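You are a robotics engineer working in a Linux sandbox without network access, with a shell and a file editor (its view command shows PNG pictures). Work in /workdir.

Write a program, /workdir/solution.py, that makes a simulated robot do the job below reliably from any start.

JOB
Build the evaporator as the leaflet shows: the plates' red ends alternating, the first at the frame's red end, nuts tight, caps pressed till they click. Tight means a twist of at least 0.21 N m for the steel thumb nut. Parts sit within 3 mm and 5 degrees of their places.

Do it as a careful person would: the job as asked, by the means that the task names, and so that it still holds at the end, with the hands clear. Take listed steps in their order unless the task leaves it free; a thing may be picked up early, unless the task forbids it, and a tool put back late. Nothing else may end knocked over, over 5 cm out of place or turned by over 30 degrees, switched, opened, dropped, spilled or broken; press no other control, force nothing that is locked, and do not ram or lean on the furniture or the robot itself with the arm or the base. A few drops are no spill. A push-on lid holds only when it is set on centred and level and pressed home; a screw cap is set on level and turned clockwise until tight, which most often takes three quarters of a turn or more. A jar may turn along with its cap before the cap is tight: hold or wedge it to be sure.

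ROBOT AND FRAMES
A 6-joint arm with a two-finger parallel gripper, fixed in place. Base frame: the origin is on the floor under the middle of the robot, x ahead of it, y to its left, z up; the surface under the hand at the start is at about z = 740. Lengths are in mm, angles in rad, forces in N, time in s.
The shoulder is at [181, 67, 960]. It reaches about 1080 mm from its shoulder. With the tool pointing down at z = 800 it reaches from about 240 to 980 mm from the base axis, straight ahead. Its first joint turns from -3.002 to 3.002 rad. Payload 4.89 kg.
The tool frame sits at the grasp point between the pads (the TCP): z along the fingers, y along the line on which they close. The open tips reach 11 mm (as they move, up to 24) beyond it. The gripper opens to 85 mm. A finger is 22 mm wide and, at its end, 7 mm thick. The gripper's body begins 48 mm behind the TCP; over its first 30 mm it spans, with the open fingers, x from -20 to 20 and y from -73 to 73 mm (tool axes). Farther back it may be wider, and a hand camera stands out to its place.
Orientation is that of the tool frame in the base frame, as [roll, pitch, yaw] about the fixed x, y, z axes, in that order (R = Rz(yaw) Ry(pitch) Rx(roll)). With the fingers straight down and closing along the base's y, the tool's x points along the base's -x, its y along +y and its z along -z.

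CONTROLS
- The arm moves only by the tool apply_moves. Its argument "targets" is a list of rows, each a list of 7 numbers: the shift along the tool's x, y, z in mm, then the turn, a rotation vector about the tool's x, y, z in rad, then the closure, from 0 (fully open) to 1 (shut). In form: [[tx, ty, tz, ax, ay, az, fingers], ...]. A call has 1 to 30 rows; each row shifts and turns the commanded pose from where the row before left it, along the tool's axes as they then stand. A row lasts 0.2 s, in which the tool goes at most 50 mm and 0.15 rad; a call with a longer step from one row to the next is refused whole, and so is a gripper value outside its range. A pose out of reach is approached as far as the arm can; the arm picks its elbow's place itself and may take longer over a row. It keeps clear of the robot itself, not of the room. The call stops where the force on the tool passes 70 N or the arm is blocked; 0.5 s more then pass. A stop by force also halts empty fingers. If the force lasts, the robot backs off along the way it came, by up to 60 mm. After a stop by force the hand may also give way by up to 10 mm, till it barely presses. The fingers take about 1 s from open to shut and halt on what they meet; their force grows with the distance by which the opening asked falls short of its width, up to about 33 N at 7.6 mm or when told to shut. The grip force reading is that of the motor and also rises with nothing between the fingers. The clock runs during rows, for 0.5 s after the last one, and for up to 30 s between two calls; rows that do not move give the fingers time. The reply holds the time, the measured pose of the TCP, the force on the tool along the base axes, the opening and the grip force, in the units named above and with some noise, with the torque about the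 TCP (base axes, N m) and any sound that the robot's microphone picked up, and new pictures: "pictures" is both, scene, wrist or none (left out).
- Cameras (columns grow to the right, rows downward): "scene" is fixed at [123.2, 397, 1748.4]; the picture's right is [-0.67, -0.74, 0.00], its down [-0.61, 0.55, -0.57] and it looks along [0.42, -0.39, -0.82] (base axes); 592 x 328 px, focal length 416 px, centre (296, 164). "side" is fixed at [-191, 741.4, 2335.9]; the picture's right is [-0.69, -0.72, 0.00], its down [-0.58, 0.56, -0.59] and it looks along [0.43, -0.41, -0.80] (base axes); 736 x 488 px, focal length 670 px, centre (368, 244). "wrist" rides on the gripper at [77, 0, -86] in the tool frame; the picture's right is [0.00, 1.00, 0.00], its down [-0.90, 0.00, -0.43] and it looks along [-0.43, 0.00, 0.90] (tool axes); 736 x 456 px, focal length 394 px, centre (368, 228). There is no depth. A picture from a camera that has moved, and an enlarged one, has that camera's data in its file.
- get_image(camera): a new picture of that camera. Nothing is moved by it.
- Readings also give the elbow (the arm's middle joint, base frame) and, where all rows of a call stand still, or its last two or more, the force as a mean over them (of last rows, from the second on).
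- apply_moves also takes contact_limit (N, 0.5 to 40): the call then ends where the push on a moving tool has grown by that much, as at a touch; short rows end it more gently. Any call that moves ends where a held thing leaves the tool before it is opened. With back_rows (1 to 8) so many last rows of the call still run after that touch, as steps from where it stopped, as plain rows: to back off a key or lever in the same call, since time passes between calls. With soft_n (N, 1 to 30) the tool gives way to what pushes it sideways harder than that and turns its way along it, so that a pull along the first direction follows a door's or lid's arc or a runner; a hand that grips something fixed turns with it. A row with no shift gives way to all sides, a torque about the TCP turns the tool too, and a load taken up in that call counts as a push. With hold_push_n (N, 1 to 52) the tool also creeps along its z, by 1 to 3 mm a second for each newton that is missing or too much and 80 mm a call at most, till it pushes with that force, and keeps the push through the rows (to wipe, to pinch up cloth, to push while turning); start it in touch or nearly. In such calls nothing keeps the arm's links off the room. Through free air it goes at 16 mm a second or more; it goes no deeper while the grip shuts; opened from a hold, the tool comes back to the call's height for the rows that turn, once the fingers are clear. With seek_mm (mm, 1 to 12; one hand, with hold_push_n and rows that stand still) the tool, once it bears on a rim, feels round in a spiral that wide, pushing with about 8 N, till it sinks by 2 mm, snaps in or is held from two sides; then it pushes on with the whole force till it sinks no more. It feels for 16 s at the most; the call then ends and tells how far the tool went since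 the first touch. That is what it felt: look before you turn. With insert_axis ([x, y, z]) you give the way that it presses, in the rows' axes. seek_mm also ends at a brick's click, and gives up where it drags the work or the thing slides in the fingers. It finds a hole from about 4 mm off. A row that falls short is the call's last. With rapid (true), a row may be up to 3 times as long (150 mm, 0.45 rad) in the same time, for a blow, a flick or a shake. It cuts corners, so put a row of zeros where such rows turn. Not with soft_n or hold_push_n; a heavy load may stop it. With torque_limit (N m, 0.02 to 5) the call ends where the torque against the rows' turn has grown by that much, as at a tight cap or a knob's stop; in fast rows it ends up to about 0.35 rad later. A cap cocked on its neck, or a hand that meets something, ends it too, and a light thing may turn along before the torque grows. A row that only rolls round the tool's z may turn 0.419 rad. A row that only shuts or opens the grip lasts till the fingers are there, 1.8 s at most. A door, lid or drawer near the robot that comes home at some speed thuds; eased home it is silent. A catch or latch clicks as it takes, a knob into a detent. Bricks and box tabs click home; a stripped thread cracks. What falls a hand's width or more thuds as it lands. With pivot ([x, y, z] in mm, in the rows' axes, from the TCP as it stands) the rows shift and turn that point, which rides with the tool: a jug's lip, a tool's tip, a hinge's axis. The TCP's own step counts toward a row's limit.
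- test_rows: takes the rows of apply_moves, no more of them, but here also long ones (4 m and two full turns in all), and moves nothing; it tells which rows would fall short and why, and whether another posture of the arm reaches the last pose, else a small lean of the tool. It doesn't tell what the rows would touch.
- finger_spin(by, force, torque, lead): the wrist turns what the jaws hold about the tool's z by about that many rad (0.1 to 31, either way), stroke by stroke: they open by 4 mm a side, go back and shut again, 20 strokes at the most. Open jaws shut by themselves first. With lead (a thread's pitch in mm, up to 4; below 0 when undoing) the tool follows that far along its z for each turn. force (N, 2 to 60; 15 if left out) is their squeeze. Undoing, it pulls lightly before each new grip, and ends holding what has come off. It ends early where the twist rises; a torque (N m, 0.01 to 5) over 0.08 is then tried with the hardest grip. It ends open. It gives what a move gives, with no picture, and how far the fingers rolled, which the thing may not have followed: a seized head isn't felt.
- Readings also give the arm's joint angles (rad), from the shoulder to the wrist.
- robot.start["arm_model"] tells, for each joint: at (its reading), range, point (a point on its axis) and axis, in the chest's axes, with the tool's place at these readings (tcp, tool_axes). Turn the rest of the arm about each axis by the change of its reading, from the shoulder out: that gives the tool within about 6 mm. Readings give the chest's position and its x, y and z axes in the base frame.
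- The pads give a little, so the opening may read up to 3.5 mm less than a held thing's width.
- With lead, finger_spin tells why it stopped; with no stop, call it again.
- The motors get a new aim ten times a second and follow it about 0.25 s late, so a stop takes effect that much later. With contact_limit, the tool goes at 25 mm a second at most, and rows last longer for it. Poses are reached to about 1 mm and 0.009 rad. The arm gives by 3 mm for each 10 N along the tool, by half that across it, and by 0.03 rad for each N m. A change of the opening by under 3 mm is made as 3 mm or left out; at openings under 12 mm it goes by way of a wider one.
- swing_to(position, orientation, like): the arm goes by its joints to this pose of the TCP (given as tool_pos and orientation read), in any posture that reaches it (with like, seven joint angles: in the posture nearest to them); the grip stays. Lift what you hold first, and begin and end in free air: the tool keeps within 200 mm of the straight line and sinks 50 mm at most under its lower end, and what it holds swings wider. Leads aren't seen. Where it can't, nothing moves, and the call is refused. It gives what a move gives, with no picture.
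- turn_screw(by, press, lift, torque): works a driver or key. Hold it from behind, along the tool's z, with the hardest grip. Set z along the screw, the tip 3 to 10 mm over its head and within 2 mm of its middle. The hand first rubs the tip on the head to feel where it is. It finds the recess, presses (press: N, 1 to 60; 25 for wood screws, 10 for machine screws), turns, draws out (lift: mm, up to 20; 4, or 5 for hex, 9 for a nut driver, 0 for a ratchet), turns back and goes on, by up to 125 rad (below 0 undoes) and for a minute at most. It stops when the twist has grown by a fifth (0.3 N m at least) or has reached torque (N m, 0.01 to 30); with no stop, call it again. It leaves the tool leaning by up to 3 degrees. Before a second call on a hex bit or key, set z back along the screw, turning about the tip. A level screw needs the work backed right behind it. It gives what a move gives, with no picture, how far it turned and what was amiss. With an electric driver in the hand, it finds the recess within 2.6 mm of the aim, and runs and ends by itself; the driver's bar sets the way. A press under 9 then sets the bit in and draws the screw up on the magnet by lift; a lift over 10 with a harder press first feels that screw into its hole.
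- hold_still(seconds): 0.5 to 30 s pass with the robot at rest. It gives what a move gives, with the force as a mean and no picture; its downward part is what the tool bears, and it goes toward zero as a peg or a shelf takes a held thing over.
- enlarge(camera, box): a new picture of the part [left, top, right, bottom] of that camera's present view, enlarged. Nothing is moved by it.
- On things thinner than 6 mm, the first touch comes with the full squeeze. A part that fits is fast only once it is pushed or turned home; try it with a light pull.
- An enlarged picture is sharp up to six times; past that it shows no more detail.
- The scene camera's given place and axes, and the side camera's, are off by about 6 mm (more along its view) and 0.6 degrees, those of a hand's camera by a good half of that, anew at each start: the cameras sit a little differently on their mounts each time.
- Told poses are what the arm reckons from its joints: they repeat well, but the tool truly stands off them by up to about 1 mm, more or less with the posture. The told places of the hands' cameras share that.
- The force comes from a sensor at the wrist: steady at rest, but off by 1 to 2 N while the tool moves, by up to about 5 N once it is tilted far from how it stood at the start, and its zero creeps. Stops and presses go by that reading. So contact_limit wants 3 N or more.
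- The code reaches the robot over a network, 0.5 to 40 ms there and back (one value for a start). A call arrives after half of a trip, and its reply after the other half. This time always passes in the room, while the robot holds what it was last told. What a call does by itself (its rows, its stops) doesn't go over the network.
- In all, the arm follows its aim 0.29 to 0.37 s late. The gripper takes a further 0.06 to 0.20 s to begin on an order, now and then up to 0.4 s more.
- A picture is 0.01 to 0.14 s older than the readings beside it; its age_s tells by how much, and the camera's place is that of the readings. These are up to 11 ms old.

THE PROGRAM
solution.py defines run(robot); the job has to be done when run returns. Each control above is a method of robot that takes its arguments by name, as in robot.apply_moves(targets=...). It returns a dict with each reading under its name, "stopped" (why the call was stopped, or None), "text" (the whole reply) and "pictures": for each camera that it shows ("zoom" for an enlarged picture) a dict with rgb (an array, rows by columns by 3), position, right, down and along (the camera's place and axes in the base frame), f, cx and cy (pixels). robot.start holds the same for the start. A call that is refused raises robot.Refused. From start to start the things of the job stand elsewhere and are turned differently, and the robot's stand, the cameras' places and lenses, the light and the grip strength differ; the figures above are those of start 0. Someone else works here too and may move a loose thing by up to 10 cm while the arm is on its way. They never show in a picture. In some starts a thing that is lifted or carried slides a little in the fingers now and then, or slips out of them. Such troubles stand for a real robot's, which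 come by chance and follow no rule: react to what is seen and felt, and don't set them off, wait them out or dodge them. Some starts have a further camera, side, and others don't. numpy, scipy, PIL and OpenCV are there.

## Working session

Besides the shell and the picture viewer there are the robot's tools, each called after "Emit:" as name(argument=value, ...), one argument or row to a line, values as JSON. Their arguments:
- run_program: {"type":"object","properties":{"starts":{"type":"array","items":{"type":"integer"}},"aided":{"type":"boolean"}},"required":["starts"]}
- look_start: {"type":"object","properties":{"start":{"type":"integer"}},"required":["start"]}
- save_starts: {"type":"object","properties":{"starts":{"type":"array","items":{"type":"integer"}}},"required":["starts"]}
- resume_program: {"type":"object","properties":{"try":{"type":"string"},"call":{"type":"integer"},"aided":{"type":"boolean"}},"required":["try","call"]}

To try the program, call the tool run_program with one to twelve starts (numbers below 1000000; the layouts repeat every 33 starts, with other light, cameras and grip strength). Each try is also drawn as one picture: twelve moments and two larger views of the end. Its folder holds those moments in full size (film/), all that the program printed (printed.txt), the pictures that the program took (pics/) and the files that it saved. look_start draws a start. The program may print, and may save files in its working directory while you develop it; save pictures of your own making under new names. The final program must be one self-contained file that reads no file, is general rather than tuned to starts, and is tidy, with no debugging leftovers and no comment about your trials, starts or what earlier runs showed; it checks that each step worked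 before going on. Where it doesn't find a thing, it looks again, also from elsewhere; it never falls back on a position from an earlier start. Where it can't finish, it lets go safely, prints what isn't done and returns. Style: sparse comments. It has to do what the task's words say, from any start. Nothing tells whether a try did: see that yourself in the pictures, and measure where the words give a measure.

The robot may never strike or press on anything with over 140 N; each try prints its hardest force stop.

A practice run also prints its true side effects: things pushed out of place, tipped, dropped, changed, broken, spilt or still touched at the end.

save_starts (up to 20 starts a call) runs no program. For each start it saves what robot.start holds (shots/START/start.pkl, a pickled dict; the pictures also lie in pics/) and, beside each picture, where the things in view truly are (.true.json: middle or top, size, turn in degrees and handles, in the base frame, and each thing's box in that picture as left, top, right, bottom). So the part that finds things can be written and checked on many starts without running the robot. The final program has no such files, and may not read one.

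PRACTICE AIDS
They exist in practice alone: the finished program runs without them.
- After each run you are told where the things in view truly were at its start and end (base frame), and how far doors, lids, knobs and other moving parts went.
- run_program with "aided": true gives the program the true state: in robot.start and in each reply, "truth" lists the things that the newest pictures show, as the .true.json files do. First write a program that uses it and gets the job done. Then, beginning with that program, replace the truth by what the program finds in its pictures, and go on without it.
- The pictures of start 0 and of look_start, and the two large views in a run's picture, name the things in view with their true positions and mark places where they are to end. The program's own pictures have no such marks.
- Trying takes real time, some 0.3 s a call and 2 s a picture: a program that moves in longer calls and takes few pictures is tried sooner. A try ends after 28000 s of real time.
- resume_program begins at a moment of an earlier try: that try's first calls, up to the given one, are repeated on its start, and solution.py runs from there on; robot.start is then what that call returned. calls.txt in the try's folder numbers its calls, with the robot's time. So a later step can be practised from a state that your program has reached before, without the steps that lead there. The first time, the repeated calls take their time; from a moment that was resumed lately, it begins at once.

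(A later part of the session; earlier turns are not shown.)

Emit:
run_program(
  starts=[50,41,42],
)

```text
start 50: the program ran to its end; ended at 409 s after 305 calls; force stops 0; side effects: none; picture: runs/029_start50/film.png
truly, at the start (base frame, mm): evaporator frame middle [550.0, -548.0, 780.0], turned -138.0 degrees; channel plate middle [586.0, -193.0, 756.0], turned -137.0 degrees; channel plate middle [224.0, -598.0, 756.0], turned -132.0 degrees; channel plate middle [641.0, -255.0, 756.0], turned -138.0 degrees; channel plate middle [287.0, -652.0, 756.0], turned -133.0 degrees; channel plate middle [696.0, -317.0, 756.0], turned -137.0 degrees; channel plate middle [349.0, -707.0, 756.0], turned -132.0 degrees; channel plate middle [751.0, -379.0, 756.0], turned -138.0 degrees; channel plate middle [412.0, -761.0, 756.0], turned -133.0 degrees; blue pressure plate middle [419.0, -428.0, 756.0], turned -139.0 degrees; steel thumb nut middle [747.0, -152.0, 748.0], turned 0.0 degrees; steel thumb nut middle [774.0, -73.0, 748.0], turned 140.0 degrees; steel thumb nut middle [799.0, -182.0, 748.0], turned -133.0 degrees; steel thumb nut middle [864.0, -429.0, 748.0], turned 166.0 degrees; yellow port cap middle [137.0, -706.0, 749.0], turned 115.0 degrees; yellow port cap middle [90.0, -786.0, 749.0], turned -68.0 degrees
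truly, at the end (base frame, mm): evaporator frame middle [550.0, -548.0, 780.0], turned -138.0 degrees; channel plate middle [549.0, -548.0, 766.0], turned -138.0 degrees; channel plate middle [550.0, -547.0, 770.0], turned 42.0 degrees; channel plate middle [550.0, -548.0, 774.0], turned -138.0 degrees; channel plate middle [551.0, -548.0, 778.0], turned 42.0 degrees; channel plate middle [551.0, -548.0, 782.0], turned -138.0 degrees; channel plate middle [550.0, -547.0, 786.0], turned 42.0 degrees; channel plate middle [549.0, -548.0, 790.0], turned -138.0 degrees; channel plate middle [549.0, -548.0, 794.0], turned 42.0 degrees; blue pressure plate middle [550.0, -548.0, 812.0], turned -138.0 degrees; steel thumb nut middle [747.0, -152.0, 748.0], turned 0.0 degrees; steel thumb nut middle [774.0, -73.0, 748.0], turned 140.0 degrees; steel thumb nut middle [799.0, -182.0, 748.0], turned -133.0 degrees; steel thumb nut middle [864.0, -429.0, 748.0], turned 166.0 degrees; yellow port cap middle [137.0, -706.0, 749.0], turned 115.0 degrees; yellow port cap middle [90.0, -786.0, 749.0], turned -68.0 degrees
The evaporator is built.
305 aims2@59 aims2@139 aims2@196 aims2@230 aims3@279

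start 41: the program ran to its end; ended at 444 s after 328 calls; force stops 0; side effects: none; picture: runs/029_start41/film.png
truly, at the start (base frame, mm): evaporator frame middle [544.0, -544.0, 780.0], turned -126.0 degrees; channel plate middle [588.0, -216.0, 756.0], turned -125.0 degrees; channel plate middle [199.0, -561.0, 756.0], turned -138.0 degrees; channel plate middle [655.0, -265.0, 756.0], turned -126.0 degrees; channel plate middle [256.0, -621.0, 756.0], turned -139.0 degrees; channel plate middle [722.0, -314.0, 756.0], turned -125.0 degrees; channel plate middle [313.0, -682.0, 756.0], turned -138.0 degrees; channel plate middle [789.0, -363.0, 756.0], turned -126.0 degrees; channel plate middle [370.0, -742.0, 756.0], turned -139.0 degrees; blue pressure plate middle [441.0, -422.0, 756.0], turned -131.0 degrees; steel thumb nut middle [821.0, -110.0, 748.0], turned 134.0 degrees; steel thumb nut middle [721.0, -88.0, 748.0], turned -144.0 degrees; steel thumb nut middle [875.0, -228.0, 748.0], turned 171.0 degrees; steel thumb nut middle [844.0, -503.0, 748.0], turned -69.0 degrees; yellow port cap middle [208.0, -771.0, 749.0], turned 80.0 degrees; yellow port cap middle [90.0, -790.0, 749.0], turned -138.0 degrees
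truly, at the end (base frame, mm): evaporator frame middle [544.0, -544.0, 780.0], turned -126.0 degrees; channel plate middle [543.0, -544.0, 766.0], turned -126.0 degrees; channel plate middle [543.0, -544.0, 770.0], turned 54.0 degrees; channel plate middle [544.0, -543.0, 774.0], turned -126.0 degrees; channel plate middle [544.0, -545.0, 778.0], turned 54.0 degrees; channel plate middle [543.0, -544.0, 786.0], turned 54.0 degrees; channel plate middle [544.0, -544.0, 782.0], turned -126.0 degrees; channel plate middle [544.0, -545.0, 794.0], turned 54.0 degrees; channel plate middle [544.0, -544.0, 790.0], turned -126.0 degrees; blue pressure plate middle [544.0, -545.0, 812.0], turned -126.0 degrees; steel thumb nut middle [821.0, -110.0, 748.0], turned 134.0 degrees; steel thumb nut middle [721.0, -88.0, 748.0], turned -144.0 degrees; steel thumb nut middle [875.0, -228.0, 748.0], turned 171.0 degrees; steel thumb nut middle [844.0, -503.0, 748.0], turned -69.0 degrees; yellow port cap middle [208.0, -771.0, 749.0], turned 80.0 degrees; yellow port cap middle [90.0, -790.0, 749.0], turned -138.0 degrees
The evaporator is built.
328 aims2@91 aims2@127 aims2@165 aims2@201 aims2@236 aims2@274

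start 42: the program ran to its end; ended at 445 s after 331 calls; force stops 0; side effects: none; picture: runs/029_start42/film.png
truly, at the start (base frame, mm): evaporator frame middle [632.0, -413.0, 780.0], turned -127.0 degrees; channel plate middle [685.0, -61.0, 756.0], turned -141.0 degrees; channel plate middle [272.0, -449.0, 756.0], turned -135.0 degrees; channel plate middle [736.0, -127.0, 756.0], turned -142.0 degrees; channel plate middle [332.0, -506.0, 756.0], turned -136.0 degrees; channel plate middle [787.0, -192.0, 756.0], turned -141.0 degrees; channel plate middle [392.0, -564.0, 756.0], turned -135.0 degrees; channel plate middle [838.0, -258.0, 756.0], turned -142.0 degrees; channel plate middle [452.0, -621.0, 756.0], turned -136.0 degrees; blue pressure plate middle [512.0, -285.0, 756.0], turned -142.0 degrees; steel thumb nut middle [902.0, 57.0, 748.0], turned 140.0 degrees; steel thumb nut middle [829.0, 48.0, 748.0], turned -8.0 degrees; steel thumb nut middle [909.0, -12.0, 748.0], turned -46.0 degrees; steel thumb nut middle [890.0, -101.0, 748.0], turned 3.0 degrees; yellow port cap middle [155.0, -578.0, 749.0], turned -64.0 degrees; yellow port cap middle [255.0, -675.0, 749.0], turned -131.0 degrees
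truly, at the end (base frame, mm): evaporator frame middle [632.0, -413.0, 780.0], turned -127.0 degrees; channel plate middle [631.0, -413.0, 774.0], turned -127.0 degrees; channel plate middle [632.0, -413.0, 766.0], turned -127.0 degrees; channel plate middle [632.0, -413.0, 782.0], turned -127.0 degrees; channel plate middle [633.0, -413.0, 770.0], turned 53.0 degrees; channel plate middle [632.0, -413.0, 790.0], turned -127.0 degrees; channel plate middle [631.0, -414.0, 778.0], turned 53.0 degrees; channel plate middle [632.0, -413.0, 794.0], turned 53.0 degrees; channel plate middle [632.0, -413.0, 786.0], turned 53.0 degrees; blue pressure plate middle [632.0, -413.0, 812.0], turned 52.0 degrees; steel thumb nut middle [902.0, 57.0, 748.0], turned 140.0 degrees; steel thumb nut middle [829.0, 48.0, 748.0], turned -8.0 degrees; steel thumb nut middle [909.0, -12.0, 748.0], turned -46.0 degrees; steel thumb nut middle [890.0, -101.0, 748.0], turned 3.0 degrees; yellow port cap middle [155.0, -578.0, 749.0], turned -64.0 degrees; yellow port cap middle [255.0, -675.0, 749.0], turned -131.0 degrees
The evaporator is built.
331 aims2@67 aims2@128 aims2@159 aims2@193 aims2@233 aims2@268 aims2@300
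```

```bash
cd /workdir && grep -h "XX" runs/029_*/log.txt | cut -d' ' -f4- | cut -c1-170
```

```text
d [ 0.6 -1.6] in h 0.0
d [ 0.6 -1.6] h 43 F [ 0.6  1.  -0.4] T [-0.03, 0.08, -0.08] F2 [0.6 3.  0.1] T2 [-0.01, 0.05, -0.23] at [-0.1  0.1] ['mean force']
d [-0. -0.] in h 7.7
d [-0.4  1.7] h 39 F [-0.5 -0.3 -0.6] T [-0.02, -0.06, -0.06] F2 [-0.1 -1.9  1. ] T2 [-0.1, -0.03, -0.07] at [-0.4 -0.8] ['mean force']
d [0. 0.] in h 8.0
d [-1.3  1.1] h 35 F [-0.1  0.   1.1] T [-0.07, -0.11, -0.02] F2 [-0.2 -0.3  3.5] T2 [-0.08, -0.06, -0.04] at [ 0.2 -0.5] ['mean force']
d [-0.  0.] in h 7.3
d [1.6 0.5] h 32 F [-0.7  0.1  0.9] T [-0.02, -0.01, 0.0] F2 [-0.8 -0.1  2.4] T2 [0.0, -0.11, 0.0] at [-0.4  0.3] ['mean force']
d [0. 0.] in h 7.1
d [ 1.7 -0. ] h 14 F [-2.8  1.5  2.2] T [-0.1, -0.27, 0.06] F2 [-3.2  1.3  3.5] T2 [-0.1, -0.12, 0.01] at [-0.1 -0.1] ['mean force']
d [-0. -0.] in h 8.6
d [0.2 1.7] h 24 F [ 0.3 -1.8  1.1] T [-0.01, -0.08, -0.17] F2 [-0.2 -1.7  2.3] T2 [0.0, -0.12, -0.13] at [-0.2 -0.2] ['mean force']
d [-0.  0.] in h 8.3
d [ 1.7 -0.3] in h 9.7
d [ 0.6 -1.6] h 46 F [ 0.4  2.6 -0.1] T [0.0, 0.03, 0.16] F2 [0.5 3.2 1.3] T2 [0.01, 0.04, 0.11] at [-0.3  0.9] ['mean force']
d [ 0. -0.] in h -0.1
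d [-1.7 -0.2] in h 6.5
d [-0.4  1.7] h 25 F [-0.  -1.  -0.6] T [0.04, 0.03, 0.03] F2 [-0.6 -3.1  0.4] T2 [0.01, 0.02, 0.05] at [ 0.8 -0.6] ['mean force']
d [0. 0.] in h 7.3
d [-1.3  1.1] h 34 F [ 0.3  0.  -0.8] T [-0.06, 0.02, -0.03] F2 [ 0.2 -0.2 -0.8] T2 [0.0, 0.03, -0.02] at [ 0.5 -0.3] ['mean force']
d [-0.  0.] in h 7.3
d [1.6 0.5] h 13 F [-1.1 -0.8 -0.9] T [0.05, -0.02, -0.06] F2 [-3.1 -0.  -0.1] T2 [0.03, -0.13, 0.0] at [-0.8  0.5] ['mean force']
d [0. 0.] in h 7.6
d [ 1.7 -0. ] h 18 F [-0.   0.5 -0.2] T [-0.07, -0.03, -0.01] F2 [-1.1  0.4  1.2] T2 [-0.03, -0.1, 0.01] at [-0.  -0.5] ['mean force']
d [-0. -0.] in h 7.4
d [0.2 1.7] h 22 F [ 0.  -1.2  0.6] T [-0.06, 0.0, 0.15] F2 [-0.  -1.5  0.6] T2 [-0.06, -0.01, 0.16] at [ 0.2 -0.6] ['mean force']
d [-0.  0.] in h 7.1
d [ 1.7 -0.3] h 16 F [-0.2 -0.1 -0.1] T [-0.01, -0.04, -0.02] F2 [-1.   0.1  0.4] T2 [-0.02, -0.06, -0.02] at [-0. -0.] ['mean force']
d [ 0. -0.] in h 7.0
d [ 0.6 -1.6] h 46 F [ 0.   2.5 -0. ] T [-0.02, -0.01, -0.25] F2 [0.1 3.7 1.6] T2 [0.02, -0.01, -0.22] at [-0.6  0.3] ['mean force']
d [ 0. -0.] in h -0.1
d [-1.7 -0.2] in h 1.6
d [-0.4  1.7] in h 7.8
d [1.6 0.6] h 32 F [-0.3  0.1 -0.5] T [-0.01, -0.01, 0.03] F2 [-0.6  0.1 -0.7] T2 [0.0, -0.06, 0.02] at [-0.5 -0. ] ['mean force']
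d [-0.  0.] in h 7.4
d [-1.4  0.9] in h 8.1
d [1.6 0.5] h 27 F [-0.5 -0.1  0.8] T [-0.02, -0.09, 0.0] F2 [-0.9  0.5  0.2] T2 [-0.06, -0.13, -0.01] at [-0.4 -0.1] ['mean force']
d [0. 0.] in h 4.1
d [ 1.7 -0. ] h 23 F [-1.1  0.5 -0.2] T [-0.06, -0.12, -0.02] F2 [-1.2  0.1 -0.3] T2 [-0.01, -0.14, -0.01] at [-0.1  0.4] ['mean force']
d [-0. -0.] in h 7.0
d [0.2 1.7] h 21 F [-0.2 -0.1 -0.3] T [0.01, -0.01, -0.01] F2 [-0.6 -0.2 -0.5] T2 [0.05, -0.05, 0.01] at [0.3 0. ] ['mean force']
d [-0.  0.] h 16 F [-0.5  0.9  0.1] T [-0.05, -0.08, -0.13] F2 [-1.   0.6  0.8] T2 [0.0, -0.07, -0.08] at [0.3 0.1] ['mean force']
d [ 0. -0.] in h 2.8
```

```bash
cd /workdir && wc -l src/* && cat src/c_job.py
```

```text
  227 src/a_arm.py
  453 src/b_see.py
  717 src/c_job.py
 1397 total


# ---------------------------------------------------------------- room for the hand

HIGH = TABLE + 320.0
CARRY = TABLE + 110.0
THREAD_START, CAP_SEAT = STACK_TOP + 12.0, STACK_TOP + 14.5
TIGHT, HOLDING = 0.42, 0.25
SWING = 1.9


def hand_balls(gap):
    """Balls that cover the hand and its camera, in the tool's axes: x, y, z, radius."""
    y, z = gap / 2, tip_reach(gap)
    finger = [(x, y + 4, z - up, 4.5) for x in (-7, 0, 7) for up in (4, 12)]
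    finger += [(0, y + 8, z - 26, 12), (0, y + 12, z - 50, 18), (0, 46, -65, 26)]
    body = [(0, 0, -85, 44), (0, 0, -130, 48), (0, 0, -185, 48), (0, 0, -242, 60), (77, 0, -86, 25), (48, 0, -100, 24)]
    return np.array(finger + [(x, -y, z, r) for x, y, z, r in finger] + body)


def clearance(centres, radii, boxes):
    least = 1e3
    for pose, (low, high) in boxes:
        p = pose.inv().at(centres)
        outside = np.maximum(low - p, p - high)
        least = min(least, (np.linalg.norm(outside.clip(0), axis=1) + outside.max(1).clip(None, 0) - radii).min())
    return least


def grip_on(part, turn, pitch, lean=0.0):
    """The tool's pose in the part's axes; a pitched pad keeps its lowest corner at the part's tip height."""
    R = rotv([lean, 0, 0]) @ down(turn, pitch)
    aside = 0.0 if not part.round else 8 * abs(np.sin(pitch))
    beyond = (part.waist - part.tips - (11 - aside) * abs(np.sin(pitch))) / np.cos(pitch)
    tips = part.waist * UP + R[:, 2] * beyond - R[:, 0] * aside * np.sign(pitch)
    return Pose(tips - R[:, 2] * tip_reach(part.width), R)


def squared(part, in_hand):
    """A plate's pose in the tool's axes, set square to the pads and midway between them; a thin one may lean."""
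    x = unit(in_hand.R[:, 0] * [1, 0, 1])
    z = unit(np.cross(x, in_hand.R[:, 1] * ([1, 1, 1] if part is PLATE else [0, 1, 0])))
    return Pose(in_hand.at(part.waist * UP) * [1, 0, 1] - part.waist * z, np.column_stack([x, np.cross(z, x), z]))


def on_table(pose):
    return flat(*pose.t[:2], TABLE, pose.yaw)


def apart(a, b):
    return norm((a.t - b.t)[:2])


class Slipped(Failed):
    pass


# ---------------------------------------------------------------- the job

class Job:
    def __init__(self, robot):
        self.robot, self.arm = robot, Arm(robot)
        self.eye, self.mount = self.arm.pose.inv() @ camera_of(robot.start["pictures"]["wrist"]), np.zeros(6)
        self.frame, self.sightings, self.berths, self.leaflet, self.racks = None, [], {}, [], []
        self.loose = {part: [] for part in FAMILY}
        self.built, self.missed, self.surveys = [], [], 0
        self.held, self.in_hand, self.awry, self.lost_at = None, None, False, None

    def fitted(self, part):
        return [seat for kind, seat in self.built if kind is part]

    def spare(self, part):
        return [(kind, pose) for kind in FAMILY[part] for pose in self.loose[kind]]

    # ---- getting about

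    def room(self, tool, gap, boxes):
        """The least distance of the hand, the wrist and the forearm from some boxes."""
        arm, balls = self.arm, hand_balls(gap)
        centre, out, _, _ = arm.wrist(tool.t, tool.R[:, 2])
        end = arm.forearm_end(tool)
        links = [centre - arm.WRIST_LINK * out] + [end + (arm.base - end) * s for s in (0, 0.08, 0.16, 0.24, 0.32)]
        return clearance(np.vstack([tool.at(balls[:, :3]), links]), np.r_[balls[:, 3], [55] * len(links)], boxes)

    def go(self, goal, gap=None):
        """Travels through free air, round the front of the leaflet where that is in the way."""
        arm, routes = self.arm, []

        def room(pose):
            if not arm.reaches(pose):
                return -100
            load = (pose @ self.in_hand).at(self.held.edges[::8, :3]) if self.held else [pose.t]
            return min(self.room(pose, arm.gap, self.leaflet), clearance(load, 10, self.leaflet))

        goal = arm.pulled_in(goal)
        front = unit(self.leaflet[0][0].R[:, 2] * [1, 1, 0]) if self.leaflet else np.zeros(3)
        enough = min(20, room(arm.aim), room(goal)) - 3
        for a, b in [(0, 0), (0, 70), (70, 0), (70, 70), (140, 0), (0, 140), (140, 140), (250, 70), (70, 250), (250, 250)]:
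            route = [pose.shifted(d * front) for pose, d in ((arm.aim, a), (goal, b)) if d] + [goal]
            legs = zip([arm.aim] + route, route)
            routes.append((min(room(pose) for leg in legs for pose in arm.path(*leg, 12)), route))
            if routes[-1][0] >= enough:
                break
        arm.move(*max(routes, key=lambda r: r[0])[1], gap=gap)
        self.check_grip()
        if arm.read["stopped"] and norm(arm.pose.t - goal.t) > 25:
            raise Failed("the arm did not get through: %s" % arm.read["stopped"])

    def raised(self, tool):
        """The tool's pose lifted until the fingertips and what they hold are over the studs."""
        lowest = tool.at([0, 0, tip_reach(self.held.width if self.held else 0)])[2]
        if self.held:
            lowest = min(lowest, (tool @ self.in_hand).at(self.held.corners)[:, 2].min())
        return tool.shifted(max(0.0, CARRY - lowest) * UP)

    def rise(self):
        start = self.arm.aim
        top = self.raised(start)
        if self.arm.reaches(top):
            self.arm.move(top, step=25)
        else:
            self.arm.move(start.shifted(30 * UP), self.arm.pulled_in(top), step=25)
        self.check_grip()

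    def fits_grip(self, part):
        return -4.5 < self.arm.gap - part.width < 2.5

    def check_grip(self):
        if "left the tool" in str(self.arm.read["stopped"]) or self.held and not self.fits_grip(self.held):
            raise Slipped("a part slipped out of the fingers")

    # ---- looking

    def look(self):
        picture = self.robot.get_image(camera="wrist")["pictures"]["wrist"]
        return View(picture, self.eye, self.mount, self.arm.gap, self.leaflet)

    def look_from(self, radius, bearing, z=HIGH, turn=0.0, pitch=0.0):
        spot = self.arm.base + radius * vec(np.cos(bearing), np.sin(bearing), 0)
        self.go(Pose([*spot[:2], z], down(bearing + turn, pitch)), FULL_GAP)
        return self.look()

    def look_round(self, point, z):
        """Views of a point from three sides, each from a place well clear of the leaflet."""
        radius, bearing = norm((point - self.arm.base)[:2]), self.arm.bearing(point)
        for back, aside, turn in ((60, 0, 0), (20, -50, 1.57), (20, 50, -1.57)):
            yield self.look_from(max(radius - back, 380), bearing + aside / radius, z, turn)

    def survey(self, middle):
        """Views of the table on both sides of a bearing; each survey looks from other places."""
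        spots = [[(460, -0.6), (460, 0), (460, 0.6), (700, 0.6), (700, 0.2), (700, -0.2), (700, -0.6)],
                 [(540, -0.3), (400, 0), (540, 0.3), (540, 0.9), (800, 0.75), (800, 0.4), (620, 0), (800, -0.4),
                  (800, -0.75), (540, -0.9)],
                 [(680, a) for a in np.arange(-1.05, 1.1, 0.35)] + [(400, a) for a in (0.9, 0.3, -0.3, -0.9)]]
        self.surveys += 1
        self.go(Pose([*self.arm.aim.t[:2], HIGH], down(self.arm.bearing(self.arm.aim.t))))
        for radius, turn in spots[(self.surveys - 1) % len(spots)]:
            yield self.look_from(radius, middle + turn)

    def begin(self):
        """Finds the frame and the leaflet, calibrates the hand camera on the frame, and lists the loose parts."""
        arm, scene = self.arm, self.robot.start["pictures"]["scene"]
        eye, along = vec(*scene["position"]), vec(*scene["along"])
        middle = arm.bearing(eye + along * (TABLE - eye[2]) / along[2])
        for _ in range(4):
            views = list(self.survey(middle))
            frames = [(norm(pose.t - view.camera.t), pose) for view in views for pose in find_plates(FRAME, view)]
            if not frames:
                continue
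            seen = min(frames, key=lambda f: f[0])[1]
            radius, middle = norm((seen.t - arm.base)[:2]), arm.bearing(seen.t)
            pair = [self.look_from(radius - 60, middle + a, HIGH - 20, -2 * a, 0.45) for a in (-0.11, 0.11)]
            self.leaflet = find_leaflet(*pair)
            close = [self.look_from(radius - back, middle, TABLE + z, turn) for back, z, turn in
                     [(110, 220, 0), (40, 190, 1.57), (0, 120, 1.57), (0, 120, 0), (0, 120, -1.57), (40, 190, -1.57)]]
            seen = (find_plates(FRAME, close[0]) + [seen])[0]
            mount, frame = calibrate(close, on_table(seen))
            fits = [Fit(FRAME.edges, frame, view, RAISED) for view in close]
            if all(fit.good(0.5) and abs(fit.pose.t[2] - TABLE) < 3 for fit in fits):
                break
        else:
            raise Failed("the frame was not found")
        self.mount, self.frame, self.sightings = mount, frame, [(v.tool, fit.pose) for v, fit in zip(close, fits)]
        for view in views + pair:
            view.remount(mount)
        self.leaflet = find_leaflet(*pair)
        for view in views:
            view.screens += self.leaflet
        for part in PLATE, COVER, NUT, CAP:
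            for view in views + close[:1]:
                self.notice(part, view)
        self.search(COVER)
        self.berths = {part: list(self.loose[part]) for part in (PLATE, COVER)}
        for pose in self.loose[PLATE]:
            bars = [box((x - 7, -42, 0), (x + 7, 42, RACK)) for x in (-55, 55)]
            if sum(apart(pose, other) < 100 for other in self.loose[PLATE]) < 3:
                bars.append(box((-50, -12, 0), (50, 12, RACK - 3)))
            self.racks += [(on_table(pose), bar) for bar in bars]

    def plates_in(self, view, part, fallen):
        known = [self.frame @ seat for seat in self.fitted(part)] if part is PLATE else []
        return [(part, pose) for pose in find_plates(part, view, fallen, known) if not any(
            view.in_line(pose.t, other.t, 12) and norm(turn_of(pose.R.T @ other.R)) < 0.13 for other in known)]

    def small_parts_in(self, view, part, lying, fallen):
        """The loose nuts or caps in a view; fallen ones may lie on their side, and on the pressure plate too."""
        screens = [(self.frame, box((-122, -62, 0), (122, 62, STUD_TOP + 10)))]
        if part is NUT:
            screens += [(pose, box(p.box[0] - [3, 3, RACK], p.box[1] + [3, 3, 28 if p is COVER else 3]))
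                        for p in (PLATE, COVER) for pose in self.loose[p]]
        seen = []
        for z, hidden in [(0, screens), (STACK_TOP + COVER_TOP, self.bulk() + self.studs())][:1 + fallen]:
            standing = find_round(part, view, TABLE + z, hidden)
            tipped = find_lying(lying, view, TABLE + z, hidden, standing) if fallen else []
            seen += [(kind, pose) for kind, poses in ((part, standing), (lying, tipped)) for pose in poses
                     if not z or (np.abs(self.frame.inv().at(pose.t)[:2]) < (105, 57)).all()]
        return seen

    def notice(self, part, view, fallen=False):
        """Brings the list of loose parts of a kind up to date, also with fallen ones; gives those that the view shows."""
        finder = self.plates_in if part in (PLATE, COVER) else self.small_parts_in
        seen = finder(view, *FAMILY[part], fallen or part in (LYING_NUT, LYING_CAP))
        for _, pose in seen:
            self.forget(part, pose)
        for kind, pose in seen:
            self.loose[kind].append(pose)
        return [pose for kind, pose in seen if kind is part]

    def forget(self, part, pose):
        for kind in FAMILY[part]:
            self.loose[kind] = [other for other in self.loose[kind] if apart(other, pose) > part.span]

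    def search(self, part):
        """Looks for missing parts of a kind: round the hand, then all over the table, and twice more if there is none."""
        middle = self.arm.bearing(self.frame.t)
        first = chain(self.look_round(self.arm.aim.t, TABLE + 250), self.survey(middle))
        more = chain(self.survey(middle), self.survey(middle))
        for views, enough in (first, part.count - len(self.fitted(part))), (more, 1):
            while len(self.spare(part)) < enough and (view := next(views, None)):
                self.notice(part, view, views is more or self.lost_at is not None)
        if not self.spare(part):
            raise Failed("a %s is nowhere to be seen" % part.name)

    def bulk(self):
        """Boxes round what has been built so far."""
        def post(x, y, half, top):
            return self.frame, box((x - half, y - half, 0), (x + half, y + half, top))

        boxes = [(self.frame, box((-100, -28, 0), (100, 28, BED + PLATE_PITCH * len(self.fitted(PLATE)))))]
        if self.fitted(COVER):
            boxes += [(self.frame, box((-102, -54, STACK_TOP), (102, 54, STACK_TOP + COVER_TOP - 2))),
                      (self.frame, box((-40, -6, 0), (40, 6, STACK_TOP + 23)))]
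            boxes += [post(x, y, 8, STACK_TOP + PORT_TOP - 2.5) for x, y in PORTS]
        return boxes + [post(*seat.t[:2], part.width / 2, seat.t[2] + part.height) for part, seat in self.built if part.round]

    def see_frame(self, view, guessed=False):
        """Measures the frame anew, by the pressure plate once that hides it; tells whether its place is sure."""
        load = [(view.tool @ self.in_hand, self.held.box)] if self.held else []
        part, z = (COVER, STACK_TOP) if self.fitted(COVER) else (FRAME, 0)
        fit = Fit(part.edges, self.frame.shifted(z * UP), view, RAISED, WIDE[1:], self.bulk() + load)
        unmoved = not guessed and fit.good(0.55, 3) and apart(fit.pose, self.frame) < (2.5 if z else 2)
        clear = fit.good(0.7, 15) and fit.count >= (70 if z else 90)
        if clear and not (unmoved and (self.held or part is COVER)):
            self.frame = on_table(fit.pose)
        if part is FRAME and fit.good(0.7) and fit.count >= 45:
            self.sightings.append((view.tool, fit.pose))
        return clear or unmoved

    def frame_for(self, tool):
        """The frame as it was last seen with the hand placed like this, so that the camera's errors cancel."""
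        alike = (seen for then, seen in reversed(self.sightings)
                 if apart(then, tool) < 30 and then.R[:, 0] @ tool.R[:, 0] > 0.9 and apart(seen, self.frame) < 2.5)
        return on_table(next(alike, self.frame))

    def find_frame(self):
        """Looks for the frame all round where it last stood, with what is held off to one side of the view."""
        last = self.frame
        front = last.R[:, 1] * np.sign(last.R[:, 1] @ (self.arm.base - last.t))
        self.rise()
        for (back, along), turn in product([(140, 30), (230, 100), (60, 100)], (0, np.pi)):
            R = down(last.yaw + turn)
            self.go(Pose(last.t + back * front + along * R[:, 0] + 170 * UP, R))
            view = self.look()
            for self.frame in [last, *guess_frames(view)]:
                if self.see_frame(view, self.frame is not last):
                    return
            self.frame = last
< truncated lines 293-405 >
... turns the plate just gripped away from studs and pins that it would rub on as it rises."""
        plate = self.arm.aim @ self.in_hand
        posts = self.frame.at([(x, y, plate.t[2] - TABLE) for x, y in STUDS + PINS])

        def gaps(pose):
            return (np.abs(pose.inv().at(posts)) - PLATE.box[1])[:, :2].max(1)

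        beside = gaps(plate) > 1
        if np.any(gaps(plate)[beside] < 8):
            eased = (plate @ flat(0, y, 0, turn) for y in (0, -3, 3) for turn in (0, -0.06, 0.06))
            self.arm.move(max(eased, key=lambda pose: gaps(pose)[beside].min()).shifted(2 * UP) @ self.in_hand.inv())

    def let_go(self):
        self.held = None
        self.arm.grip(min(self.arm.gap + 12, FULL_GAP))
        self.rise()

    def set_down(self, tool):
        """Lowers what is held until it touches, and eases the grip."""
        arm = self.arm
        self.go(self.raised(tool))
        if arm.settle(tool.shifted(25 * UP), step=15, contact_limit=8):
            arm.move(tool.shifted(-UP), step=3, contact_limit=4)
        arm.grip(arm.gap + 4)

    def put_aside(self):
        """Sets down whatever is still between the fingers: a plate where one lay, a nut or cap on the clear spot."""
        arm, part, self.held = self.arm, self.held, None
        for _ in range(4):
            arm.grip(0)
            if arm.gap < 4:
                break
            with suppress(Slipped):
                self.rise()
                if part in self.berths:
                    self.loose[part].append(spot := self.free_berth(part))
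                    self.set_down(spot @ self.in_hand.inv())
                else:
                    self.set_down(self.clear_spot() @ Pose([0, 0, 2 + tip_reach(arm.gap)], down(0)))
                    arm.grip(FULL_GAP)
            self.let_go()
        self.let_go()
        self.lost_at = arm.aim.t

    def free_berth(self, part):
        def worth(spot):
            tool = spot @ self.in_hand.inv()
            free = all(apart(spot, other) > 45 for poses in self.loose.values() for other in poses)
            return free, self.arm.reaches(self.raised(tool)), -norm(tool.t - self.arm.base)

        return max((pose @ flat(0, 0, 0, turn) for pose in self.berths[part] for turn in (0, np.pi)), key=worth)

    # ---- righting a fallen nut or cap

    def clear_spot(self):
        """Where the pressure plate lay; x runs along the frame, the way that leaves the arm most room to swing."""
        middle = self.berths[COVER][0].t
        middle = middle + 25 * unit((middle - self.frame.t) * [1, 1, 0])
        spots = [flat(*middle[:2], TABLE, self.frame.yaw + turn) for turn in (0, np.pi)]
        return max(spots, key=lambda spot: norm(self.arm.forearm_end(spot @ Pose([0, 0, 25], down(0, -0.96))) - self.arm.base))

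    def tip_over(self, part, spot, lying):
        """Gives the part on a spot a quarter turn: grips it from one side and sets it down from the other.
        The pads' corners stay just off the table both times."""
        def hand(x, z, pitch):
            R = down(0, pitch)
            return spot @ Pose(vec(x, 0, z) - R[:, 2] * tip_reach(part.width), R)

        arm = self.arm
        along, up = (part.height / 2, part.width / 2) if lying else (part.width / 2, part.height / 2)
        first, last = hand(7.3 - along, 10, -0.96), hand(up - 10, 7.3, 0.61)
        arm.move(hand(0, 16, 0), hand(7.3 - along, 16, -0.5), first.shifted(6 * UP), gap=part.opening)
        arm.settle(first, step=3, contact_limit=6)
        arm.grip(0)
        if self.fits_grip(part):
            arm.move(first.shifted(25 * UP), last.shifted(25 * UP), step=15)
        if self.fits_grip(part):
            arm.settle(last.shifted(6 * UP))
            arm.move(last.shifted(-UP), step=1.5, contact_limit=4)
        tipped = self.fits_grip(part)
        arm.grip(part.width + 4)
        arm.grip(part.opening)
        return tipped

    def stand_up(self, part):
        """Takes the fallen nut or cap that is held to the clear spot, and there tips it onto an end."""
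        spot, lying = self.clear_spot(), self.held is not part
        seat = self.choose_turn(self.frame.inv() @ spot @ flat(0, 0, 0, np.pi / 2))
        self.set_down(self.frame @ seat @ self.in_hand.inv())
        self.let_go()
        self.go(self.raised(Pose(spot.t, down(spot.yaw))), part.opening)
        if lying or self.tip_over(part, spot, False):
            self.tip_over(part, spot, True)
        self.rise()
        self.lost_at = spot.t
        self.loose[part].append(spot)

    # ---- putting in place

    def choose_turn(self, seat):
        """The seat, turned as far as the held part allows to where the hand has most room."""
        part = self.held
        turns = np.arange(0, 6.28, np.pi / 18) if part.round else [0] if part is PLATE else [0, np.pi]
        boxes = self.leaflet + [(pose, (low, high)) for pose, (low, high) in self.bulk() + self.studs()
                                if norm((low + high)[:2] / 2 - seat.t[:2]) > 5 or high[0] - low[0] > 40]

        def worth(turned):
            tool = self.frame @ turned @ self.in_hand.inv()
            room = self.room(tool, part.width + 12, boxes) if self.arm.reaches(tool.shifted(60 * UP)) else -100
            return min(room, 8) - 0.5 * abs(self.arm.roll(tool))

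        return max((seat @ flat(0, 0, 0, turn) for turn in turns), key=worth)

    def aim_at(self, seat):
        """The tool's pose that seats the held part, from one view of both, and whether that showed the frame."""
        part, turned = self.held, self.choose_turn(seat)
        tool = self.raised(self.frame @ turned @ self.in_hand.inv())
        along, across, _ = self.frame.R.T
        if part.round:
            aside = -50 * unit(tool.R[:, 0] * [1, 1, 0])
        elif part is COVER:
            aside = 135 * across * np.sign(across @ (self.arm.base - tool.t))
        else:
            aside = along * np.clip(along @ (self.arm.aim.t - tool.t), -170, 170)
        self.go(tool.shifted(aside))
        view = self.look()
        seen = self.see_held(view)
        x, _, z = self.in_hand.inv().at([0, 0, tip_reach(part.width)])
        if part.round and not seen or part is PLATE and (abs(x) > 13 or z > 1):
            raise Slipped("the part has shifted in the fingers")
        sure = self.see_frame(view)
        target = (self.frame if part.round else self.frame_for(tool)) @ turned
        if part.round:
            post = self.frame @ flat(*seat.t[:2], 0)
            fit = Fit(STUD_EDGES if part is NUT else PORT_EDGES, post, view, CENTRED)
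            if fit.good(0.7) and apart(fit.pose, post) < 3:
                target, sure = target.shifted(fit.pose.t - post.t), True
        return target @ self.in_hand.inv(), sure

    def place(self, seat, entry, slack):
        """Lowers the held part from the height `entry` until it rests within `slack` of its seat in the frame."""
        arm, part = self.arm, self.held
        for n, aside in enumerate((0, 0, 0.8, -0.8, 1.4, -1.4)):
            before = self.in_hand
            tool, sure = self.aim_at(seat)
            if not sure and (part.round or n == 2):
                self.find_frame()
                continue
            if part is PLATE:
                # A pin that has stopped the plate has tipped that end up; the next try keeps away from it.
                tipped = np.clip(turn_of(before.R.T @ self.in_hand.R)[1] / 0.03, -1, 1)
                tool = tool.shifted((tool @ self.in_hand).R @ [min(0.4 * n, 1.2) * tipped, aside, 0])
            over = tool.shifted((entry + 5 - seat.t[2]) * UP)
            self.go(self.raised(tool))
            if arm.move(over, step=5, contact_limit=8):
                arm.settle(over)
            self.check_grip()
            sinks = arm.move(tool.shifted(-2 * UP), step=4, contact_limit=5)
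            sinks = sinks and arm.move(tool.shifted(-9 * UP), step=1.5, contact_limit=4)
            self.check_grip()
            if arm.pose.t[2] - tool.t[2] > slack and sure and part is not PLATE:
                arm.seek()
                self.check_grip()
            if not sinks and arm.pose.t[2] - tool.t[2] <= slack:
                return
            self.rise()
        raise Slipped("the %s does not go onto its place as it is held" % part.name)

    def is_seated(self, part, seat):
        """Looks whether a part sits in its place, from other sides too if the first view does not show it there."""
        def shows_it(view):
            self.see_frame(view)
            fit = Fit(NUT_FACE if part is NUT else part.edges, self.frame @ seat, view, ROUND if part.round else TILTED)
            off = (self.frame @ seat).inv() @ fit.pose
            return fit.good() and norm(off.t[:2]) < 2.8 and abs(off.t[2]) < 3 and norm(turn_of(off.R)) < 0.05

        self.built.append((part, seat))
        seated = shows_it(self.look()) or any(map(shows_it, self.look_round(self.frame.at(seat.t), TABLE + 190)))
        self.built.pop()
        return seated

    def mount_part(self, part, seat, entry, slack):
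        """Fetches a part and puts it in its seat; one that is lost on the way or sits amiss is fetched again."""
        for _ in range(8):
            try:
                self.fetch(part)
                self.place(seat, entry, slack)
                if part is CAP:
                    self.arm.move(self.arm.aim.shifted(-12 * UP), step=1, contact_limit=17)
                self.let_go()
                felt_home = part is NUT
            except Slipped:
                self.put_aside()
                felt_home = False
            self.lost_at = self.arm.aim.t
            if felt_home or apart(self.arm.aim, self.frame @ seat) < 100 and self.is_seated(part, seat):
                self.built.append((part, seat))
                self.lost_at = None
                return
        raise Failed("the %s could not be put in its place" % part.name)

    # ---- the nuts

    def over_nut(self, stud, top):
        """Brings the open fingers down round a nut on its stud, with the nut's face at about the height `top`."""
        arm = self.arm
        for _ in range(3):
            tool = arm.rolled(self.frame.at([*stud, 135]), -UP, -SWING)
            self.go(tool.shifted(-50 * tool.R[:, 0]), NUT.width + 11)
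            view = self.look()
            sure = self.see_frame(view)
            nut = self.frame @ flat(*stud, top - NUT.height)
            fit = Fit(NUT_FACE, nut, view, ROUND)
            if fit.good() and apart(fit.pose, nut) < 3:
                nut = fit.pose
            elif not sure:
                self.find_frame()
                continue
            low = arm.rolled(vec(*nut.t[:2], TABLE + STACK_TOP + COVER_TOP + 3.5 + tip_reach(NUT.width)), -UP, -SWING)
            arm.move(self.raised(low), low.shifted(24 * UP))
            if arm.move(low, step=5, contact_limit=7):
                return low
            self.rise()
        raise Failed("the fingers do not get round a nut")

    def stroke(self, low, snug):
        """Grips the nut, turns it until it is tight, the pads slip on it or the wrist's swing ends, and lets go.
        Gives the twist that the nut stood at once, and the most that it stood."""
        arm = self.arm
        arm.settle(low)
        zero, at_once, most, now = arm.read["wrist_torque"][2], 0.0, 0.0, 0.0
        arm.grip(0)
        if abs(arm.gap - NUT.width) > 4.5:
            raise Failed("there is no nut on a stud")
        if snug or not arm.twist(2 * SWING, torque_limit=0.15):
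            while most < TIGHT and arm.roll(arm.pose) < SWING and (most < HOLDING or now > most - 0.13):
                early = arm.roll(arm.pose) < 0.75 - SWING
                arm.twist(0.08 if early or most > 0.28 else 0.16)
                now = arm.read["wrist_torque"][2] - zero
                most = max(most, now)
                at_once = most if early else at_once
        arm.grip(NUT.width + 11)
        return at_once, most

    def add_nut(self, stud):
        """Sets a nut on a stud and runs it down nearly to the pressure plate."""
        self.mount_part(NUT, flat(*stud, THREAD_START), STUD_TOP, 7)
        low = self.over_nut(stud, THREAD_START + NUT.height)
        for n in range(7):
            if n:
                self.arm.twist(-2 * SWING)
            if self.stroke(low, False)[1] > 0:
                break
        self.rise()

    def tighten(self):
        """Goes round the nuts crosswise until none of them gives any more."""
        most = dict.fromkeys(STUDS, 0.0)
        for _ in range(14):
            holding = 0
            for stud in STUDS:
                low = self.over_nut(stud, STACK_TOP + COVER_TOP + NUT.height)
                at_once, most[stud] = self.stroke(low, most[stud] > 0.15)
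                holding += at_once >= HOLDING
                self.rise()
            if holding == len(STUDS):
                return
        raise Failed("the nuts do not come tight")

    # ---- the caps

    def add_cap(self, port):
        """Presses a cap onto a port; if that gives no click, the shut fingertips press it again."""
        arm = self.arm
        arm.sounds.clear()
        self.mount_part(CAP, flat(*port, CAP_SEAT), STACK_TOP + PORT_TOP, 5)
        if not arm.clicked():
            top = arm.rolled(self.frame.at([*port, CAP_SEAT + CAP.height + tip_reach(0)]), -UP, 0)
            self.go(self.raised(top), 0)
            arm.grip(0)
            arm.move(top.shifted(8 * UP), step=10)
            arm.move(top.shifted(-12 * UP), step=1, contact_limit=26)
            high = arm.pose.t[2] - top.t[2]
            self.rise()
            if not arm.clicked() and abs(high) > 2:
                raise Failed("a cap does not click home")

    # ---- the whole

    def steps(self):
        plates = [flat(0, 0, BED + k * PLATE_PITCH, k * np.pi) for k in range(PLATE.count)]
        return ([("finding the parts", self.begin)]
                + [("plate %d" % k, partial(self.mount_part, PLATE, seat, PIN_TOP, 11)) for k, seat in enumerate(plates, 1)]
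                + [("the pressure plate", partial(self.mount_part, COVER, flat(0, 0, STACK_TOP), STUD_TOP, 11))]
                + [("nut %d" % k, partial(self.add_nut, stud)) for k, stud in enumerate(STUDS, 1)]
                + [("tightening the nuts", self.tighten)]
                + [("cap %d" % k, partial(self.add_cap, port)) for k, port in enumerate(PORTS, 1)])

    def stand_clear(self):
        """Puts back what is still held, and lifts the open hand away."""
        if self.held:
            with suppress(Failed):
                self.put_aside()
        self.let_go()
        self.arm.move(self.arm.pulled_in(self.arm.aim.shifted(50 * UP)))


def run(robot):
    job = Job(robot)
    steps = job.steps()
    try:
        while steps:
            steps[0][1]()
            steps.pop(0)
        print("The evaporator is built.")
    except (Failed, robot.Refused) as reason:
        print("Stopped: %s. Not done: %s." % (reason, ", ".join(name for name, _ in steps)))
    job.stand_clear()
```

```bash
cd /workdir && cat src/a_arm.py && cat mk.py
```

```text
"""Builds the plate evaporator: channel plates, pressure plate, thumb nuts and port caps."""
from contextlib import suppress
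from functools import partial
from itertools import chain, permutations, product

import cv2
import numpy as np
from scipy.ndimage import gaussian_filter1d
from scipy.optimize import least_squares
from scipy.spatial.transform import Rotation

TABLE = 740.0
UP = np.array([0.0, 0.0, 1.0])
FULL_GAP = 85.3


class Failed(Exception):
    pass


# ---------------------------------------------------------------- geometry

def vec(*a):
    return np.array(a, float)


def norm(v):
    return float(np.linalg.norm(v))


def unit(v):
    return v / np.maximum(np.linalg.norm(v, axis=-1, keepdims=True), 1e-9)


def rotv(v):
    return Rotation.from_rotvec(v).as_matrix()


def turn_of(R):
    return Rotation.from_matrix(R).as_rotvec()


def rotz(a):
    return rotv(a * UP)


def wrap(a):
    return (a + np.pi) % (2 * np.pi) - np.pi


def down(yaw, pitch=0.0):
    """Tool axes with the fingers down; the camera looks towards yaw, and pitch swings the tips that way."""
    return rotz(yaw) @ rotv([0, -pitch, 0]) @ np.diag([-1.0, 1.0, -1.0])


class Pose:
    def __init__(self, t, R=np.eye(3)):
        self.t, self.R = np.array(t, float), R

    def __matmul__(self, other):
        return Pose(self.at(other.t), self.R @ other.R)

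    def at(self, points):
        return np.asarray(points, float) @ self.R.T + self.t

    def inv(self):
        return Pose(-self.R.T @ self.t, self.R.T)

    def shifted(self, by):
        return Pose(self.t + by, self.R)

    @property
    def yaw(self):
        return float(np.arctan2(self.R[1, 0], self.R[0, 0]))


def flat(x, y, z, yaw=0.0):
    return Pose([x, y, z], rotz(yaw))


def tip_reach(gap):
    """How far the fingertips stand beyond the TCP at an opening."""
    return np.sqrt(57.15 ** 2 - (gap / 2 - 5.2) ** 2) - 33.1


# ---------------------------------------------------------------- the arm

class Arm:
    WRIST_BACK, WRIST_LINK, WRIST_SIDE, STRETCH, ROLL_LIMIT = 242.0, 100.0, 134.0, 813.0, 2.98

    def __init__(self, robot):
        self.robot, self.read = robot, robot.start
        chest = Pose(self.read["chest position"], np.array(self.read["chest axes"], float).T)
        self.base = chest.at(self.read["arm_model"]["point"][0])
        self.closure = float(np.clip(1 - self.gap / FULL_GAP, 0, 1))
        self.aim = self.pose
        self.sounds = []

    @property
    def pose(self):
        return Pose(self.read["tool_pos"], Rotation.from_euler("xyz", self.read["orientation"]).as_matrix())

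    @property
    def gap(self):
        return self.read["finger_gap"]

    @property
    def force(self):
        return np.array(self.read.get("mean force", self.read["force"]), float)

    def bearing(self, point):
        d = point - self.base
        return float(np.arctan2(d[1], d[0]))

    def wrist(self, point, z):
        """The wrist's centre, and the axes that the last joint's angle is counted from."""
        centre = point - self.WRIST_BACK * z
        a = self.bearing(centre) - np.arcsin(min(1.0, self.WRIST_SIDE / norm((centre - self.base)[:2])))
        side = vec(-np.sin(a), np.cos(a), 0)
        out = unit(np.cross(z, side))
        return centre, out, np.cross(out, z), side

    def roll(self, pose):
        _, out, across, _ = self.wrist(pose.t, pose.R[:, 2])
        return float(np.arctan2(pose.R[:, 0] @ across, -pose.R[:, 0] @ out))

    def rolled(self, point, z, roll):
        _, out, across, _ = self.wrist(point, z)
        x = across * np.sin(roll) - out * np.cos(roll)
        return Pose(point, np.column_stack([x, np.cross(z, x), z]))

    def forearm_end(self, pose):
        centre, out, _, side = self.wrist(pose.t, pose.R[:, 2])
        return centre - self.WRIST_LINK * out - self.WRIST_SIDE * side

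    def reaches(self, pose):
        d = self.forearm_end(pose) - self.base
        clear_of_body = norm(d[:2]) > 230 and -1.49 - 0.00079 * norm(d[:2]) < np.arctan2(d[1], d[0]) < 2.05
        return clear_of_body and norm(d) < self.STRETCH and abs(self.roll(pose)) < self.ROLL_LIMIT

    def note(self, reply):
        self.read = reply
        self.sounds += [str(v) for k, v in reply.items() if "sound" in k or "hear" in k]

    def clicked(self):
        return any(word in sound for sound in self.sounds for word in ("click", "snap"))

    def rows(self, rows, **options):
        """Runs rows; tells whether all of them ran in full."""
        rows = [[float(v) for v in row] for row in rows]
        for i in range(0, len(rows), 30):
            self.note(self.robot.apply_moves(targets=rows[i:i + 30], **options))
            if self.read["stopped"] or any(k.startswith("out of reach") for k in self.read):
                return False
        return True

    def pulled_in(self, pose):
        """The pose, brought towards the robot or round to its front as far as it takes to reach it."""
        inward = unit((self.base - pose.t) * [1, 1, 0])
        nearer = (pose.shifted(d * way) for d in range(0, 320, 8) for way in (inward, np.cross(inward, UP)))
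        return next((p for p in nearer if self.reaches(p)), pose)

    def path(self, start, goal, n):
        """Poses along a straight line, with the last joint turning evenly so that it stays in range."""
        z0, z1, r0, r1 = start.R[:, 2], goal.R[:, 2], self.roll(start), self.roll(goal)
        return [self.rolled(start.t + (goal.t - start.t) * s, unit(z0 + (z1 - z0) * s), r0 + (r1 - r0) * s)
                for s in np.arange(1, n) / n] + [goal]

    def leg(self, start, goal, step):
        n = int(max(1, np.ceil(norm(goal.t - start.t) / step)))
        while True:
            path = self.path(start, goal, n)
            steps = [a.inv() @ b for a, b in zip([start] + path, path)]
            rows = [[*s.t, *turn_of(s.R), self.closure] for s in steps]
            most = max(norm(row[3:6]) for row in rows)
            if most < 0.145:
                return rows
            n = max(n + 1, int(n * most / 0.145))

    def move(self, *goals, step=45.0, gap=None, rest=1, **options):
        if gap is not None:
            self.closure = float(np.clip(1 - gap / FULL_GAP, 0, 1))
        start = self.aim
        rows = [row for a, b in zip((start,) + goals, goals) for row in self.leg(a, b, step)]
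        done = self.rows(rows + [[0] * 6 + [self.closure]] * rest, **options)
        goal, now = goals[-1], self.pose
        if not done and "contact_limit" in options and len(goals) == 1:
            way = unit(goal.t - start.t)
            self.aim = Pose(start.t + way * (way @ (now.t - start.t)), goal.R)
        elif not done:
            self.aim = now
        elif options:
            self.aim = goal
        else:
            self.aim = Pose((goal.t + now.t) / 2, rotv(0.3 * turn_of(now.R @ goal.R.T)) @ goal.R)
        return done

    def settle(self, goal, **options):
        """Moves, and repeats the move until the reading agrees with the goal."""
        for slack in (0.4, 0.5, 0.6, 0.7, 0.8, 0.9):
            if not self.move(goal, **options):
                return False
            now = self.pose
            if norm((now.t - goal.t)[:2]) < slack and abs(turn_of(now.R @ goal.R.T)[2]) < 0.0055:
                break
        return True

    def grip(self, gap):
        self.closure = float(np.clip(1 - gap / FULL_GAP, 0, 1))
        self.rows([[0] * 6 + [self.closure]] * 2)

    def feel(self):
        """The mean force on the tool at rest."""
        self.rows([[0] * 6 + [self.closure]] * 3)
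        return self.force

    def twist(self, angle, **options):
        """Rolls the tool round its own z."""
        n = int(np.ceil(abs(angle) / 0.4))
        done = self.rows([[0, 0, 0, 0, 0, angle / n, self.closure]] * n, **options)
        self.aim = self.aim @ Pose([0, 0, 0], rotz(angle)) if done else self.pose
        return done

    def seek(self):
        """Feels round for a hole straight below, and pushes down into it."""
        self.rows([[0] * 6 + [self.closure]] * 2, hold_push_n=8, seek_mm=4, insert_axis=(-self.pose.R[2]).tolist())
        self.aim = self.pose
import sys,glob,base64
src=''.join(open(f).read() for f in sorted(glob.glob('/workdir/src/*.py')))
a=sys.argv[1:]
extra=[x for x in a if x.endswith('.py')]; a=[x for x in a if not x.endswith('.py')]
if a!=['final']:
    st,n=(base64.b64encode(open(f'/workdir/{a[0]}/state_{a[1]}.pkl','rb').read()).decode(),int(a[1])) if a else ('',0)
    src+=f'\nSTATE={st!r}\nFIRST_CALL={n}\n'+open('/workdir/dev/trace.py').read()+''.join(open(x).read() for x in extra)
open('/workdir/solution.py','w').write(src); compile(src,'s','exec'); print(len(src.splitlines()),'lines')
```

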